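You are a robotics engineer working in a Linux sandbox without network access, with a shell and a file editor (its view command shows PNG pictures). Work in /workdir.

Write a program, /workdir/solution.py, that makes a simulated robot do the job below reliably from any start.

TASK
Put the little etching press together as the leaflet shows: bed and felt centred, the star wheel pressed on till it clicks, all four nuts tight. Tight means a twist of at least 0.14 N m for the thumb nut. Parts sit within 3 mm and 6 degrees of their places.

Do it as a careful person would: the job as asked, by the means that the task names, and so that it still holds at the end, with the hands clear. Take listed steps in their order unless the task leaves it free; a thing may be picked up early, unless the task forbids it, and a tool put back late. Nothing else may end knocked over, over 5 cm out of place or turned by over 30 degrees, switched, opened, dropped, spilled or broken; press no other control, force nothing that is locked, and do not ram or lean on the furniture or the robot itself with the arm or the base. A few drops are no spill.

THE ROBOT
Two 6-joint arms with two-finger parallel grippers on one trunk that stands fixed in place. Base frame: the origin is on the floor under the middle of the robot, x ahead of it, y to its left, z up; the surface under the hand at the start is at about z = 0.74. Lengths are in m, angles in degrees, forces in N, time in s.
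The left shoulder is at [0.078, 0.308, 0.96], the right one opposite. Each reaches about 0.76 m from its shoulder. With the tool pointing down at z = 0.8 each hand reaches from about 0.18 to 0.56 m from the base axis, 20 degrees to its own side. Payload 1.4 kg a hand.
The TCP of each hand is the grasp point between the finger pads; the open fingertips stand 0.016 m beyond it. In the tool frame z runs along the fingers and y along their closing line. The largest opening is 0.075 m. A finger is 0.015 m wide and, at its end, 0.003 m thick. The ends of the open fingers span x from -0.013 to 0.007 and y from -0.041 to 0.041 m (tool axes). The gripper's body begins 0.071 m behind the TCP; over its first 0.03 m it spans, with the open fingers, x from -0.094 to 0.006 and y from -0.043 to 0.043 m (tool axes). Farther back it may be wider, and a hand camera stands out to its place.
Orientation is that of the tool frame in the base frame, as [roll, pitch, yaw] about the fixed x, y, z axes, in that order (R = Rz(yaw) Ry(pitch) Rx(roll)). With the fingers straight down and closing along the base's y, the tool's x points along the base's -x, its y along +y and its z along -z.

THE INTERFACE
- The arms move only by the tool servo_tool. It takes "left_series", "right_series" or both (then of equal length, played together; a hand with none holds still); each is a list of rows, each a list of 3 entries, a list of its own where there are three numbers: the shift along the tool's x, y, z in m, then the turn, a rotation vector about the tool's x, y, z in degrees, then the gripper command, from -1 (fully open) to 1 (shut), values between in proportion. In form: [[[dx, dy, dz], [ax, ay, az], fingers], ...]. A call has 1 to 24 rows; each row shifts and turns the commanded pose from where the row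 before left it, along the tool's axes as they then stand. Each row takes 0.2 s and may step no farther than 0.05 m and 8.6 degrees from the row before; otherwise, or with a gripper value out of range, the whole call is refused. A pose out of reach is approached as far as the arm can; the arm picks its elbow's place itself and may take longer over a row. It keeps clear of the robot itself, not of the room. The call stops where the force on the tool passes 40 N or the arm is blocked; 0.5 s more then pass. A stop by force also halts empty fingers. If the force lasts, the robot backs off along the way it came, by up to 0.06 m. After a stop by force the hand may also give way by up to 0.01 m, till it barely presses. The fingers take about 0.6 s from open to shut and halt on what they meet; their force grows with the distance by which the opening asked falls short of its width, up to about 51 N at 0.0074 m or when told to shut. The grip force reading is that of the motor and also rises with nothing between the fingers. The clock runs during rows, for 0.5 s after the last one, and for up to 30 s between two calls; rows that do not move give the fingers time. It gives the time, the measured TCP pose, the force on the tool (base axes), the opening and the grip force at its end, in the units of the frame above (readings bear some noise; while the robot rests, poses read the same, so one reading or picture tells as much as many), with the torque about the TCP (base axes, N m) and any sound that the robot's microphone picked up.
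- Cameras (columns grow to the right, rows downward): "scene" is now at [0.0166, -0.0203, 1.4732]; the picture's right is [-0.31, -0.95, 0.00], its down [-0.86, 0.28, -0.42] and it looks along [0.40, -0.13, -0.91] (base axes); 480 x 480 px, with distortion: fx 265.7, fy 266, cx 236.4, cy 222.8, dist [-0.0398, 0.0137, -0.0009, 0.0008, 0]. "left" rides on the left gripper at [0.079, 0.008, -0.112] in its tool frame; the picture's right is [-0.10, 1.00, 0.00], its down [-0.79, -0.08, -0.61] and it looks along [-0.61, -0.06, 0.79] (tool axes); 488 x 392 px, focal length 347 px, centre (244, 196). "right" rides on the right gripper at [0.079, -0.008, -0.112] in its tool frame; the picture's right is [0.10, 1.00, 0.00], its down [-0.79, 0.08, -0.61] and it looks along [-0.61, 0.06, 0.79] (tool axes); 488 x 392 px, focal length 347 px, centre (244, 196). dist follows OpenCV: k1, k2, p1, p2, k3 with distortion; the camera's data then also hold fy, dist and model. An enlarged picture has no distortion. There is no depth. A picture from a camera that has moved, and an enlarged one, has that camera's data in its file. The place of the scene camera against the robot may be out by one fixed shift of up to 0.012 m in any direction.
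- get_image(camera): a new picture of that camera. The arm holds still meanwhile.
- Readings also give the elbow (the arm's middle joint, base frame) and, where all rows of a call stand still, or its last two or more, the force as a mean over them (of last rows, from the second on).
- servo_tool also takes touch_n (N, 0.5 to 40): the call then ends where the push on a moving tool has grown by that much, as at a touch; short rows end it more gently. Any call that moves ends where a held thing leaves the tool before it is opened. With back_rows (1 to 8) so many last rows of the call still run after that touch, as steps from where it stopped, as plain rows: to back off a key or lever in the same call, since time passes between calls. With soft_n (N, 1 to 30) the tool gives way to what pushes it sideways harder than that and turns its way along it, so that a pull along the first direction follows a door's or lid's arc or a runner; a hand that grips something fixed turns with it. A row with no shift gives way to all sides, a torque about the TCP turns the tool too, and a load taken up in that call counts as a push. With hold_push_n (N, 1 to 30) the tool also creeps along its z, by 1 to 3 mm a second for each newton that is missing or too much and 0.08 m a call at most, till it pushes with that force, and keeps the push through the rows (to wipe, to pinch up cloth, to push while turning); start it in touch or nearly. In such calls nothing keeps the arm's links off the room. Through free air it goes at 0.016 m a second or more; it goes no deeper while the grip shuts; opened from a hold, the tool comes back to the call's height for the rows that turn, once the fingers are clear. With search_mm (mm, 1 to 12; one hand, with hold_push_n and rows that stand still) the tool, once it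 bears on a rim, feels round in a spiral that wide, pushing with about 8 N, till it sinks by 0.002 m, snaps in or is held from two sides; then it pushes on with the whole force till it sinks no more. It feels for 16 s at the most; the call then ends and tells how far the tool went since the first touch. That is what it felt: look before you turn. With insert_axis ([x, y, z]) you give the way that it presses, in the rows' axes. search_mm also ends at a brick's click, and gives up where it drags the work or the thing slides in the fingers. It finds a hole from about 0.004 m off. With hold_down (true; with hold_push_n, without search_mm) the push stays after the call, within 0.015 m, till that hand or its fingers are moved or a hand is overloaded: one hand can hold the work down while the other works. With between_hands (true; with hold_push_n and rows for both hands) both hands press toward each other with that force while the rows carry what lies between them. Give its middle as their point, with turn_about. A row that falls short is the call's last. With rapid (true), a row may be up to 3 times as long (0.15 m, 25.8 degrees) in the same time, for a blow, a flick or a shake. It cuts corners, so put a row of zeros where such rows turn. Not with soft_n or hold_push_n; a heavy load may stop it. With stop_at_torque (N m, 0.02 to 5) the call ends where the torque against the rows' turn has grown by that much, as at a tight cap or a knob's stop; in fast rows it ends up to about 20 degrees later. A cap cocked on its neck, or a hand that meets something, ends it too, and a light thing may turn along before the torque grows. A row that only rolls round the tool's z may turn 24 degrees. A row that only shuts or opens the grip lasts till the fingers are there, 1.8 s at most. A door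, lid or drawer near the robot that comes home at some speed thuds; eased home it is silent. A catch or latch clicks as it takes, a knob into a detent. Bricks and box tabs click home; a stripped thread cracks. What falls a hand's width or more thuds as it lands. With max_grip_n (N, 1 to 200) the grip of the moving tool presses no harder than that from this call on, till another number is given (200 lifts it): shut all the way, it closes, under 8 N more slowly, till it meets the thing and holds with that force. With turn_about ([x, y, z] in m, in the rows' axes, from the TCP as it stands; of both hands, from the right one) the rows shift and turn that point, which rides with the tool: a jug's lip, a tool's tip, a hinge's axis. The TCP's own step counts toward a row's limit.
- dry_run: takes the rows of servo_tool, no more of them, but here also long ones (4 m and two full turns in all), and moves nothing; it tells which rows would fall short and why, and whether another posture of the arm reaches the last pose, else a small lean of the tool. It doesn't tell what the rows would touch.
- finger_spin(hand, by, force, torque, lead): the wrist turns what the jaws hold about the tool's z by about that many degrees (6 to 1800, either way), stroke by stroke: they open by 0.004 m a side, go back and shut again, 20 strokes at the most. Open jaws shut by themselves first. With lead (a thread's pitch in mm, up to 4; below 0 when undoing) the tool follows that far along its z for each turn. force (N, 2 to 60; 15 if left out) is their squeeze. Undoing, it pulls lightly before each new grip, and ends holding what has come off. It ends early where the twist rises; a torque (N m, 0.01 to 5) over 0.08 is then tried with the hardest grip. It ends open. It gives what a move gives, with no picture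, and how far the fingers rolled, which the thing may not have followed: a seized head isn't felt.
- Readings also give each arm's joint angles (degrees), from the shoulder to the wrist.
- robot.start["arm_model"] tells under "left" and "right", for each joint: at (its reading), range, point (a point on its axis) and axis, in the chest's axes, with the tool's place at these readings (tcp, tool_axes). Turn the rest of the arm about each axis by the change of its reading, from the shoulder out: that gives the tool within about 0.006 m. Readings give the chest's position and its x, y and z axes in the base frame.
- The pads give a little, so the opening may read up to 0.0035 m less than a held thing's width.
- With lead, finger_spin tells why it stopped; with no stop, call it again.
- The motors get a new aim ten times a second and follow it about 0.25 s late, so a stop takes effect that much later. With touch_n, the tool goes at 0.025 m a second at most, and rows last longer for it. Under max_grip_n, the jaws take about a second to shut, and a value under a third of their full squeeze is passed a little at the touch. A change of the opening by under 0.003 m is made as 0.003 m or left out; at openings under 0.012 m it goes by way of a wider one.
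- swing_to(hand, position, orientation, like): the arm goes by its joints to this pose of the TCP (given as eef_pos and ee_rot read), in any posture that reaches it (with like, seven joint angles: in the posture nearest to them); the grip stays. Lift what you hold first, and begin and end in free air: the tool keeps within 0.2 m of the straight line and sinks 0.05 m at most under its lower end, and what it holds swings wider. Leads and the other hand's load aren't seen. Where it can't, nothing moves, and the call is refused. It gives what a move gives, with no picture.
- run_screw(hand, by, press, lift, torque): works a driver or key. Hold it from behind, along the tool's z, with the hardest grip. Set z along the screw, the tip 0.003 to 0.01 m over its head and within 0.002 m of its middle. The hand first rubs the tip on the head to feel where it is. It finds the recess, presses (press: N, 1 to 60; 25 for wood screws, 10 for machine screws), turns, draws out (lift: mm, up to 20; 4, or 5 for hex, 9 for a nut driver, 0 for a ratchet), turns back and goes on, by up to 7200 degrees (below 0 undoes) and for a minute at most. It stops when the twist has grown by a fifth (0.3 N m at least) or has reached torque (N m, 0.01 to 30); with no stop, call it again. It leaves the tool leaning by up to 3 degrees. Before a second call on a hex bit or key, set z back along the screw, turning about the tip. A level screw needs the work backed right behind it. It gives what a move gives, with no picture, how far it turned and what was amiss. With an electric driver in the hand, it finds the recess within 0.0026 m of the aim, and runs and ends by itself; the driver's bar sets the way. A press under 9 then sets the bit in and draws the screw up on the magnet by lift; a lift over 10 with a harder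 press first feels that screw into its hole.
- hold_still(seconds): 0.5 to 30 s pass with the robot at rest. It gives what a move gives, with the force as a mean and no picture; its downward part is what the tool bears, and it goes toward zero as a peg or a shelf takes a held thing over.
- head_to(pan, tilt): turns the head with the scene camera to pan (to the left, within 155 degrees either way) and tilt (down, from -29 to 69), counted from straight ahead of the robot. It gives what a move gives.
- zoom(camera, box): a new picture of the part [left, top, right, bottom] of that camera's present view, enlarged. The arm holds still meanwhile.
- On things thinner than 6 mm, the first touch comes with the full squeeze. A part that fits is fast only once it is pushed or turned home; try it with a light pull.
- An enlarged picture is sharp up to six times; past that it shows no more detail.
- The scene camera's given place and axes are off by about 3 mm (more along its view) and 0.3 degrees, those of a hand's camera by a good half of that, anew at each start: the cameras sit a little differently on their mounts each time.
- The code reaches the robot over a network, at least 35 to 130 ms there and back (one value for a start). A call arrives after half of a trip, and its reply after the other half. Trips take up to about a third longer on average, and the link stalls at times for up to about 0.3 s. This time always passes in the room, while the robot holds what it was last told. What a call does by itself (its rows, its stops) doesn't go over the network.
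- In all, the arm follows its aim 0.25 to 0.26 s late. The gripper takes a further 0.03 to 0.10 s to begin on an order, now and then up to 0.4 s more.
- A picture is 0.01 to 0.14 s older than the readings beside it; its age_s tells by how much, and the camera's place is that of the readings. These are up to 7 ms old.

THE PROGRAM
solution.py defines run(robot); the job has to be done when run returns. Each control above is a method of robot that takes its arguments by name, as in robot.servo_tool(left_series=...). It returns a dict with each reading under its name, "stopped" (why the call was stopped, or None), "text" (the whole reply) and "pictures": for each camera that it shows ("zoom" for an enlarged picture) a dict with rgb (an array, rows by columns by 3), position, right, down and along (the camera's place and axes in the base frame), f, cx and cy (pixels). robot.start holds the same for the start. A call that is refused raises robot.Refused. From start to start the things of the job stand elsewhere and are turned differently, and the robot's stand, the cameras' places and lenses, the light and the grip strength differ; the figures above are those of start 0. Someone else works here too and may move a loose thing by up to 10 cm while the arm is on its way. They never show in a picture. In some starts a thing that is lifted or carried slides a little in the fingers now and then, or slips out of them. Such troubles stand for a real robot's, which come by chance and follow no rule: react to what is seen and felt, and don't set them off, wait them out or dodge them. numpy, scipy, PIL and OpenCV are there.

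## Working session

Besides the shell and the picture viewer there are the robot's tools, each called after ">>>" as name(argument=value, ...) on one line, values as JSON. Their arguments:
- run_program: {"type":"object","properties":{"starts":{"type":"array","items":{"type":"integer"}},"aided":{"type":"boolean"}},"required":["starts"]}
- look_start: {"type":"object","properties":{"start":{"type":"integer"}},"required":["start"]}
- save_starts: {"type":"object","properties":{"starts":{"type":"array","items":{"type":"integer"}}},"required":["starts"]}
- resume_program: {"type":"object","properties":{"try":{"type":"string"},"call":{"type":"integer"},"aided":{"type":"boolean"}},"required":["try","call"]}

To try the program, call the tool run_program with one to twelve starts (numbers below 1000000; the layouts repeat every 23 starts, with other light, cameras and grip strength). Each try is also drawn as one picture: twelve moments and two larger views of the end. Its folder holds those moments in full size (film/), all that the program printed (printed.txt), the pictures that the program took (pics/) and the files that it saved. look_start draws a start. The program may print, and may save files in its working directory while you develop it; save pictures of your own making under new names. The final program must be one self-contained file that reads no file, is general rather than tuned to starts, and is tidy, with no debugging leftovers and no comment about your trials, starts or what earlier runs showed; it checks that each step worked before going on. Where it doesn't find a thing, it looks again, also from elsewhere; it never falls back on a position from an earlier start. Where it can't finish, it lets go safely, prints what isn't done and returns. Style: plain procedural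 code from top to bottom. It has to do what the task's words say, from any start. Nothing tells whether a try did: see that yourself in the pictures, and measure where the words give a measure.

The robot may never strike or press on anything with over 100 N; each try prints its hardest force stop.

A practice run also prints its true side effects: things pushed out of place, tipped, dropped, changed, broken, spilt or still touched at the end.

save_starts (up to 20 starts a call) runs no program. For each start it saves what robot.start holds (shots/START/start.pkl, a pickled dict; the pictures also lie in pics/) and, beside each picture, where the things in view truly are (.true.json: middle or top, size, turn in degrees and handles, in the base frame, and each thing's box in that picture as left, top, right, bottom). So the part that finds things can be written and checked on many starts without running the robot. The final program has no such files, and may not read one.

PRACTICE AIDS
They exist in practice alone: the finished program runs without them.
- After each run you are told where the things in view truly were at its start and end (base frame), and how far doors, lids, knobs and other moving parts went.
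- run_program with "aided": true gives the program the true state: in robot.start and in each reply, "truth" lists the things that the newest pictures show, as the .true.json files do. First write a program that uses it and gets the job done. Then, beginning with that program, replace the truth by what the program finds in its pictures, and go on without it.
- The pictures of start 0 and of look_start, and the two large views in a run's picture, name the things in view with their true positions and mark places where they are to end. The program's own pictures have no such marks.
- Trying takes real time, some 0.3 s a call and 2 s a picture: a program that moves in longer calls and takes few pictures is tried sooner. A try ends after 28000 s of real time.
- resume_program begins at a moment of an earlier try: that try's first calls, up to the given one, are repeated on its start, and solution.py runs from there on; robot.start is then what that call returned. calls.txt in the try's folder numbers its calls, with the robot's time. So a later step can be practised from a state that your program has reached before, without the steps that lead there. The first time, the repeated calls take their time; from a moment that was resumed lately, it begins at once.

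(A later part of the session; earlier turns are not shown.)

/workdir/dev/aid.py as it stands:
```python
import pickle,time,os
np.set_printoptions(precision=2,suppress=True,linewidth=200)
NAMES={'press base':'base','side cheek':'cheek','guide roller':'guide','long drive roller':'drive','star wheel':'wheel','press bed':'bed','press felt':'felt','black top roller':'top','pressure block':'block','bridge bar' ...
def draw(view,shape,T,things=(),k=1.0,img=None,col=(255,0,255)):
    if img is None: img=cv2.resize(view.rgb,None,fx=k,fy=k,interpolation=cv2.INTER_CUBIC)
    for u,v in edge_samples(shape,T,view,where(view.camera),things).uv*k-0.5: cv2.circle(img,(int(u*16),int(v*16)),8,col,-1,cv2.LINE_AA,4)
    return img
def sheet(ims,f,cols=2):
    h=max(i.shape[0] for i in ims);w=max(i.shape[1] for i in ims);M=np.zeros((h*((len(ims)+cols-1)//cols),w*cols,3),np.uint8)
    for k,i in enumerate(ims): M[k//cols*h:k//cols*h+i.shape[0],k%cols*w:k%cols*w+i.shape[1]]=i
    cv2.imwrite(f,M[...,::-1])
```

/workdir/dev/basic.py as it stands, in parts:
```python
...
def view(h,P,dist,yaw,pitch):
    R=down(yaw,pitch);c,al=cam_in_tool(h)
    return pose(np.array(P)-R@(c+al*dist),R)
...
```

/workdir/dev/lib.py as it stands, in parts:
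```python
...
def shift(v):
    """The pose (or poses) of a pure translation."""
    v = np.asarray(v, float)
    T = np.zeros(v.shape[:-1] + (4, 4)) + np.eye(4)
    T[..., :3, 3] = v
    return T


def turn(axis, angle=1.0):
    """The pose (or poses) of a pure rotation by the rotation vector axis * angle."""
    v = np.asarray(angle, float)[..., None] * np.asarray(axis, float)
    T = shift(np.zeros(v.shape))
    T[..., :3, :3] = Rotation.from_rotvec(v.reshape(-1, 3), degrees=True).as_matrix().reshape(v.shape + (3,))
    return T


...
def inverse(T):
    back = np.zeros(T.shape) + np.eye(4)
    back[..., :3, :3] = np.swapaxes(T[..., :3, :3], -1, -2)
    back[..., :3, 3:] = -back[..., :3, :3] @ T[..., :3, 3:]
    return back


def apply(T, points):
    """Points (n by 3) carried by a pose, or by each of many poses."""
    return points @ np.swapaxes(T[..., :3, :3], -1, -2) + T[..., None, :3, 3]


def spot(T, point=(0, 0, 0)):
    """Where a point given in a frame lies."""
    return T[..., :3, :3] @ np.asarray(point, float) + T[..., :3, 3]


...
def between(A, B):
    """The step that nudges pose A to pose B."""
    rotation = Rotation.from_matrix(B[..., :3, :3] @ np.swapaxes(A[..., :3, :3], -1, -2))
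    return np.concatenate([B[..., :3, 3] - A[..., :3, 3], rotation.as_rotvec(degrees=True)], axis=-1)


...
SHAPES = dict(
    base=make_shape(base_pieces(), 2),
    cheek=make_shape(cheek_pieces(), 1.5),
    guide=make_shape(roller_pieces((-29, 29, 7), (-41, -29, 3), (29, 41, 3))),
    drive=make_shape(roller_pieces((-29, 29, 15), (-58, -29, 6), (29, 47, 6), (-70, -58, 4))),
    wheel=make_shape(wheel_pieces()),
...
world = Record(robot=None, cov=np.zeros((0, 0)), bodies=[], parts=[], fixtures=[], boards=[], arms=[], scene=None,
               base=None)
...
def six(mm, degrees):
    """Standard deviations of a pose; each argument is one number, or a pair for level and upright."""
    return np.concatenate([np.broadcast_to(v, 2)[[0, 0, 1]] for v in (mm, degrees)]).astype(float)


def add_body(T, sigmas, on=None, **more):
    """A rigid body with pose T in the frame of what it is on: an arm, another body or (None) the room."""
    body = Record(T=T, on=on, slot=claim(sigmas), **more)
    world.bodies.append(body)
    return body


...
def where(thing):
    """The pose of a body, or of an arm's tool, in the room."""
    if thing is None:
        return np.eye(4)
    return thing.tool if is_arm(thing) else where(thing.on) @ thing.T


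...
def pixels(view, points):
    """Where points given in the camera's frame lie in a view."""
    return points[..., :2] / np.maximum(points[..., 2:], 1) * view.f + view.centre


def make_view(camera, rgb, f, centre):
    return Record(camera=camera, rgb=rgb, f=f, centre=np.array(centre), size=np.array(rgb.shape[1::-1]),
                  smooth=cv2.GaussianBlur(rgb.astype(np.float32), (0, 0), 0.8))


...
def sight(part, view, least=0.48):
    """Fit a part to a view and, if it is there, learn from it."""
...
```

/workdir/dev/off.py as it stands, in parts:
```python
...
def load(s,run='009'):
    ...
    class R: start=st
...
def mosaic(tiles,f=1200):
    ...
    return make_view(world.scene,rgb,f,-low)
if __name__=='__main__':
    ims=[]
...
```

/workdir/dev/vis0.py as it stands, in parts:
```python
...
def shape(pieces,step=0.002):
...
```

View /tmp/a.png

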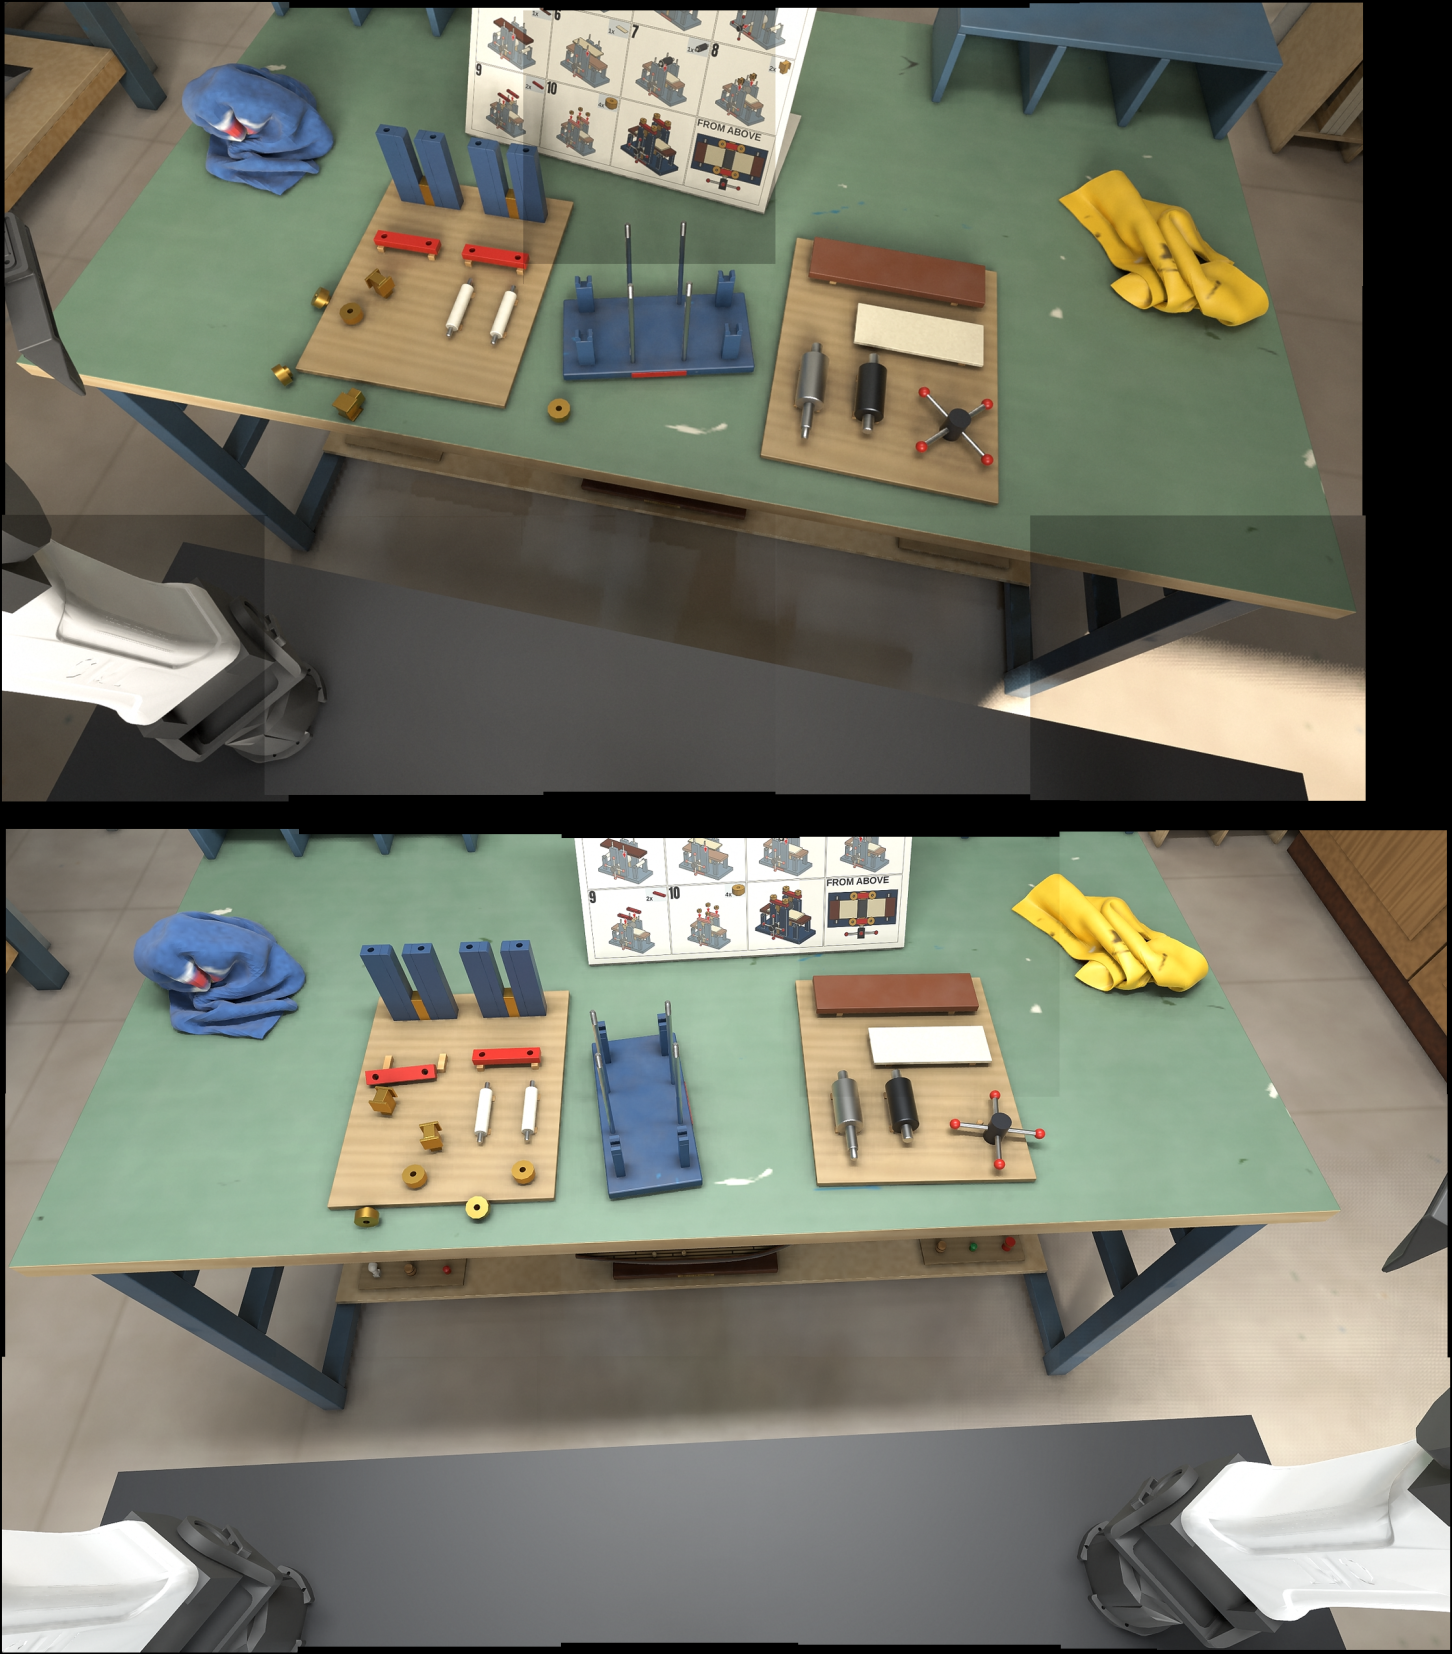

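```bash
cd /workdir/dev && cat > col.py <<'E'
from off import *
def truth_pose(t):
    k=NAMES[t['name']];c=np.array(t['centre'])*1000;R=turn(Z,t['yaw'])
    if k in('guide','top','drive'): return shift(c)@R@shift([0,11.5*(k=='drive'),0])
    return shift(c)@R@shift(-(SHAPES[k].low+SHAPES[k].high)/2)
def mask_of(shape,T,view,which=None):
    m=np.zeros(view.rgb.shape[:2],np.uint8);M=inverse(where(view.camera))@T
    for i,s in enumerate(shape.solids):
        if which is None or i in which: cv2.fillConvexPoly(m,cv2.convexHull((pixels(view,apply(M,s))*8-4).astype(np.int32)),1,shift=3)
    return m
if __name__=='__main__':
  stats={}
  for s in (0,3,7,10,12,13,14,16):
    tiles,truth,wide=load(s);v=mosaic(tiles);out=[]
    for t in truth:
        k=NAMES[t['name']]
        if t['tilt'] not in (0,90) or (t['tilt']==90 and k not in('guide','top','drive')): print(s,k,t['tilt'],t['centre']);continue
        T=truth_pose(t);p=add_body(T,six(0.7,(0.2,0.7)),kind=k,shape=SHAPES[k],found=True);world.parts.append(p)
    for p in world.parts: ok=sight(p,v,0.4);out.append((p.kind,round(p.last.score,2)))
    print(s,out,between(world.scene.given,world.scene.T))
    L=np.log(v.smooth+4);F=np.stack([L[...,0]-L[...,1],L[...,2]-L[...,1],L.mean(2)],-1)
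    b=where([p for p in world.parts if p.kind=='cheek'][0])
    def patch(P):
        u,w=pixels(v,apply(inverse(where(v.camera)),np.array([P],float)))[0].astype(int);return F[w-12:w+12,u-12:u+12].reshape(-1,3)
    c=spot(b);tb=np.median(patch([c[0]-120,c[1]-400,740]),0);print('table',tb,'wood',np.median(patch([c[0]-35,c[1]-50,749]),0))
    for p in world.parts:
        for name,which in {'wheel':[('hub',[0]),('ball',[2,4,6,8])],'base':[('base',[0])],'cheek':[('cheek',[1,2])]}.get(p.kind,[(p.kind,[0] if p.kind in('guide','top','drive') else None)]):
            m=cv2.erode(mask_of(p.shape,where(p),v,which),np.ones((3,3)))>0;stats.setdefault(name,[]).append(F[m][::max(1,m.sum()//300)]-tb)
    stats.setdefault('wood',[]).append(np.concatenate([patch([c[0]-d,c[1]-50,749]) for d in (25,35,45)])-tb)
    stats.setdefault('table',[]).append(np.concatenate([patch([c[0]-d,c[1]+y,740]) for d in (0,100,250) for y in (-420,150,-800)])-tb)
  for k,a in stats.items():
    a=np.concatenate(a);print(k,*[np.percentile(a[:,i],[3,20,50,80,97]) for i in range(3)])
E
python3 col.py
```

```text
0 [('base', np.float64(0.73)), ('cheek', np.float64(0.84)), ('block', np.float64(0.8)), ('bridge', np.float64(0.84)), ('guide', np.float64(0.75)), ('cheek', np.float64(0.84)), ('block', np.float64(0.8)), ('bridge', np.float64(0.86)), ('guide', np.float64(0.77)), ('drive', np.float64(0.77)), ('top', np.float64(0.75)), ('bed', np.float64(0.82)), ('felt', np.float64(0.67)), ('wheel', np.float64(0.77)), ('nut', np.float64(0.7)), ('nut', np.float64(0.69))] [ 1.67  1.71  8.61  0.25  0.52 -0.05]
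table [-0.12 -0.13  5.05] wood [ 0.17 -0.26  5.2 ]
3 block 90 [0.36, 0.406, 0.751]
3 nut 47 [0.484, 0.494, 0.751]
3 nut 90 [0.38, 0.492, 0.752]
3 [('base', np.float64(0.76)), ('cheek', np.float64(0.84)), ('block', np.float64(0.78)), ('bridge', np.float64(0.83)), ('guide', np.float64(0.76)), ('cheek', np.float64(0.83)), ('bridge', np.float64(0.83)), ('guide', np.float64(0.78)), ('drive', np.float64(0.72)), ('bed', np.float64(0.81)), ('felt', np.float64(0.73)), ('wheel', np.float64(0.69)), ('nut', np.float64(0.66)), ('top', np.float64(0.71))] [ 1.76  0.77  3.94 -0.21  0.04 -0.32]
table [-0.28  0.26  4.5 ] wood [ 0.17 -0.34  4.97]
7 block 90 [0.305, 0.07, 0.75]
7 [('base', np.float64(0.77)), ('cheek', np.float64(0.84)), ('block', np.float64(0.75)), ('bridge', np.float64(0.85)), ('guide', np.float64(0.75)), ('cheek', np.float64(0.84)), ('bridge', np.float64(0.85)), ('guide', np.float64(0.8)), ('drive', np.float64(0.76)), ('top', np.float64(0.72)), ('bed', np.float64(0.82)), ('felt', np.float64(0.64)), ('wheel', np.float64(0.69)), ('nut', np.float64(0.7)), ('nut', np.float64(0.71))] [ 4.85 -2.61 13.45  0.11  0.17 -0.06]
table [-0.19  0.22  4.71] wood [ 0.16 -0.31  5.16]
10 bridge 90 [0.549, 0.301, 0.757]
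10 [('base', np.float64(0.76)), ('cheek', np.float64(0.84)), ('block', np.float64(0.78)), ('guide', np.float64(0.77)), ('cheek', np.float64(0.85)), ('block', np.float64(0.8)), ('bridge', np.float64(0.84)), ('guide', np.float64(0.77)), ('drive', np.float64(0.78)), ('top', np.float64(0.75)), ('bed', np.float64(0.82)), ('felt', np.float64(0.81)), ('wheel', np.float64(0.73)), ('nut', np.float64(0.75)), ('nut', np.float64(0.73))] [-0.32 -1.45  9.04  0.02  0.2   0.04]
table [-0.26  0.28  4.46] wood [ 0.14 -0.28  5.06]
12 bridge 12 [0.284, 0.159, 0.753]
12 [('base', np.float64(0.76)), ('cheek', np.float64(0.85)), ('block', np.float64(0.81)), ('bridge', np.float64(0.85)), ('guide', np.float64(0.8)), ('cheek', np.float64(0.85)), ('block', np.float64(0.79)), ('guide', np.float64(0.83)), ('drive', np.float64(0.77)), ('top', np.float64(0.76)), ('bed', np.float64(0.82)), ('felt', np.float64(0.63)), ('wheel', np.float64(0.8)), ('nut', np.float64(0.73)), ('nut', np.float64(0.73))] [-0.07 -2.93 15.57  0.2  -0.07  0.09]
table [-0.26  0.34  4.54] wood [ 0.15 -0.25  5.21]
13 [('base', np.float64(0.77)), ('cheek', np.float64(0.84)), ('block', np.float64(0.78)), ('bridge', np.float64(0.85)), ('guide', np.float64(0.78)), ('cheek', np.float64(0.83)), ('block', np.float64(0.8)), ('bridge', np.float64(0.83)), ('guide', np.float64(0.8)), ('drive', np.float64(0.78)), ('top', np.float64(0.77)), ('bed', np.float64(0.84)), ('felt', np.float64(0.67)), ('wheel', np.float64(0.77)), ('nut', np.float64(0.75)), ('nut', np.float64(0.75))] [ 8.27 -1.33  7.69  0.02  0.07  0.06]
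table [-0.14 -0.14  5.26] wood [ 0.16 -0.28  5.24]
14 bridge 16 [0.574, 0.294, 0.761]
14 [('base', np.float64(0.77)), ('cheek', np.float64(0.83)), ('block', np.float64(0.72)), ('guide', np.float64(0.75)), ('cheek', np.float64(0.84)), ('block', np.float64(0.81)), ('bridge', np.float64(0.84)), ('guide', np.float64(0.78)), ('drive', np.float64(0.77)), ('top', np.float64(0.73)), ('bed', np.float64(0.84)), ('felt', np.float64(0.68)), ('wheel', np.float64(0.74)), ('nut', np.float64(0.69)), ('nut', np.float64(0.75))] [ 0.86 -0.42  5.64 -0.07  0.11 -0.25]
table [-0.37  0.34  4.14] wood [ 0.16 -0.28  5.26]
16 bridge 34 [0.606, 0.331, 0.758]
16 nut 90 [0.426, 0.339, 0.752]
16 nut 20 [0.431, 0.224, 0.749]
16 [('base', np.float64(0.76)), ('cheek', np.float64(0.84)), ('block', np.float64(0.78)), ('guide', np.float64(0.76)), ('cheek', np.float64(0.85)), ('block', np.float64(0.8)), ('bridge', np.float64(0.85)), ('guide', np.float64(0.77)), ('drive', np.float64(0.76)), ('bed', np.float64(0.85)), ('felt', np.float64(0.83)), ('wheel', np.float64(0.74)), ('nut', np.float64(0.72)), ('top', np.float64(0.75))] [ 8.5  -1.99  6.61 -0.29 -0.01 -0.23]
table [-0.16 -0.14  5.19] wood [ 0.14 -0.27  5.23]
base [-0.18 -0.1  -0.02  0.06  0.17] [-0.17 -0.05  0.02  0.4   0.45] [-0.9  -0.39 -0.05  0.21  0.7 ]
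cheek [-0.15 -0.03  0.03  0.11  0.32] [-0.36 -0.11  0.    0.37  0.43] [-0.97 -0.74 -0.27  0.05  0.28]
block [0.21 0.39 0.53 0.64 0.78] [-1.41 -1.21 -0.98 -0.62 -0.39] [-0.96 -0.59 -0.15  0.2   0.86]
bridge [0.95 1.24 1.38 1.54 1.66] [-0.68 -0.52 -0.42 -0.02  0.01] [-1.18 -0.54 -0.28  0.02  0.55]
guide [0.12 0.15 0.24 0.32 0.38] [-0.42 -0.36 -0.3   0.13  0.14] [0.   0.35 0.84 1.02 1.42]
drive [0.11 0.16 0.27 0.37 0.47] [-0.58 -0.42 -0.31  0.06  0.12] [-0.65 -0.34  0.06  0.45  0.96]
top [0.13 0.18 0.28 0.38 0.51] [-0.63 -0.44 -0.28  0.07  0.17] [-1.37 -1.09 -0.71 -0.26  0.35]
bed [0.53 0.59 0.67 0.75 0.84] [-0.67 -0.61 -0.55 -0.15 -0.11] [-0.84 -0.45 -0.07  0.15  0.66]
felt [0.12 0.14 0.25 0.34 0.37] [-0.43 -0.36 -0.33  0.12  0.14] [0.25 0.36 0.83 1.02 1.42]
hub [0.13 0.19 0.29 0.38 0.51] [-0.58 -0.42 -0.26  0.06  0.2 ] [-1.32 -0.88 -0.63 -0.28  0.26]
ball [0.53 1.06 1.3  1.44 1.57] [-0.62 -0.5  -0.37 -0.02  0.08] [-0.83 -0.52 -0.17  0.2   0.64]
nut [0.33 0.38 0.49 0.6  0.72] [-1.38 -1.1  -1.   -0.62 -0.45] [-1.12 -0.31 -0.05  0.31  0.86]
wood [0.28 0.29 0.38 0.45 0.53] [-0.62 -0.6  -0.55 -0.13 -0.12] [-0.05  0.06  0.46  0.65  1.14]
table [-0.09 -0.02  0.04  0.12  0.22] [-0.5  -0.48 -0.41 -0.01  0.04] [-0.37 -0.05  0.23  0.53  1.03]
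```

```bash
cd /workdir/dev && cat > col2.py <<'E'
from off import *
def mosaic(tiles,f=1200):
    spans=np.array([[(np.array(c)-[t['cx'],t['cy']])/t['f']*f for c in ([0,0],t['rgb'].shape[1::-1])] for t in tiles])
    low=np.floor(spans[:,0].min(0));size=np.ceil(spans[:,1].max(0)-low).astype(int)
    rgb=np.zeros((size[1],size[0],3),np.uint8)
    for t,(a,b) in zip(tiles,spans-low):
        k=f/t['f'];i,j=np.ceil(a+2).astype(int),np.floor(b-2).astype(int)
        M=np.array([[k,0,0],[0,k,0]]);M[:,2]=a-i+0.5*k-0.5
        new=cv2.warpAffine(t['rgb'],M,tuple(map(int,j-i)),flags=cv2.INTER_CUBIC,borderMode=cv2.BORDER_REPLICATE).astype(np.float32)
        old=rgb[i[1]:j[1],i[0]:j[0]];sh=(old.min(2)>20)&(old.max(2)<240)&(new.max(2)<240)
        if sh.sum()>200: g=np.median(old[sh]/np.maximum(new[sh],1),0);new*=g;print(g,end='')
        old[:]=new.clip(0,255)
    return make_view(world.scene,rgb,f,-low)
P=dict(green=[(-.14,-.14),(-.14,-.25)],wood=[(.15,-.27),(.22,-.36)],blue=[(-.25,.3),(-.15,.2)],red=[(1.1,-.15),(.85,-.1)],brown=[(.47,-.25)],brass=[(.26,-.65),(.4,-.9),(.05,-.55)],grey=[(0,0),(.03,-.06)])
COL=dict(green=(0,90,0),wood=(90,70,40),blue=(0,0,255),red=(255,0,0),brown=(160,0,160),brass=(255,220,0),grey=(128,128,128),white=(255,255,255),black=(0,0,0))
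ims=[]
for s in (3,14,7,13):
    tiles,truth,wide=load(s);v=mosaic(tiles);print()
    L=np.log(v.smooth+4);F=np.stack([L[...,0]-L[...,1],L[...,2]-L[...,1],L.mean(2)],-1)
    g=(F[...,0]<-0.06)&(F[...,1]<-0.04);m=np.median(F[g],0);print(s,m);F=F-m+[-.14,-.14,0]
    d=np.array([np.min([((F[...,:2]-p)**2).sum(2) for p in ps],0) for ps in P.values()]).argmin(0)
    d[(d==6)&(F[...,2]>0.2)]=7;d[(d==6)&(F[...,2]<-0.5)]=8
    im=np.array(list(COL.values()),np.uint8)[d]
    uv=pixels(v,apply(inverse(where(v.camera)),np.array([[t['centre'][0]*1000,t['centre'][1]*1000,t['centre'][2]*1000] for t in truth])));a=(uv.min(0)-110).clip(0).astype(int);b=(uv.max(0)+90).astype(int)
    ims.append(cv2.resize(im[a[1]:b[1],a[0]:b[0]],None,fx=.62,fy=.62,interpolation=cv2.INTER_AREA))
sheet(ims,'/tmp/a.png',2)
E
python3 col2.py
```

```text
[1. 1. 1.][1.35 1.36 1.37][1. 1. 1.][1. 1. 1.][1. 1. 1.][1.32 1.33 1.33][0.99 0.99 0.99][1. 1. 1.][0.98 0.99 0.99][0.98 0.99 0.99][0.96 0.96 0.96][0.98 0.99 0.98][0.98 0.98 0.98][1.34 1.36 1.35][0.97 0.98 0.98][0.97 0.98 0.98][1.33 1.35 1.34]
3 [-0.17 -0.22  4.72]
[1.01 1.01 1.01][1.02 1.02 1.02][1.02 1.02 1.01][1.02 1.01 1.01][1.01 1.01 1.01][1.01 1.01 1.01][1.01 1.01 1.01][1.01 1.01 1.01][1.01 1.   1.  ][1. 1. 1.]
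14 [-0.16 -0.16  5.12]
[1.02 1.02 1.02][1.04 1.03 1.03][1.33 1.32 1.32][1.04 1.04 1.03][1.03 1.03 1.03][1.43 1.42 1.42][1.04 1.04 1.03][1.03 1.03 1.03][1.04 1.04 1.03][1.03 1.03 1.02][1.03 1.03 1.02][1.03 1.03 1.02][1.03 1.03 1.02][1.02 1.03 1.01]
7 [-0.16 -0.2   5.04]
[1.02 1.02 1.02][1.02 1.02 1.02][1.18 1.17 1.16][1.02 1.02 1.02][1.02 1.02 1.01][1.4  1.39 1.38][1.02 1.02 1.02][1.02 1.02 1.01][1.06 1.07 1.05][1.02 1.02 1.01][1.02 1.03 1.01][1.34 1.34 1.33][1.36 1.35 1.35]
13 [-0.16 -0.17  5.21]
```

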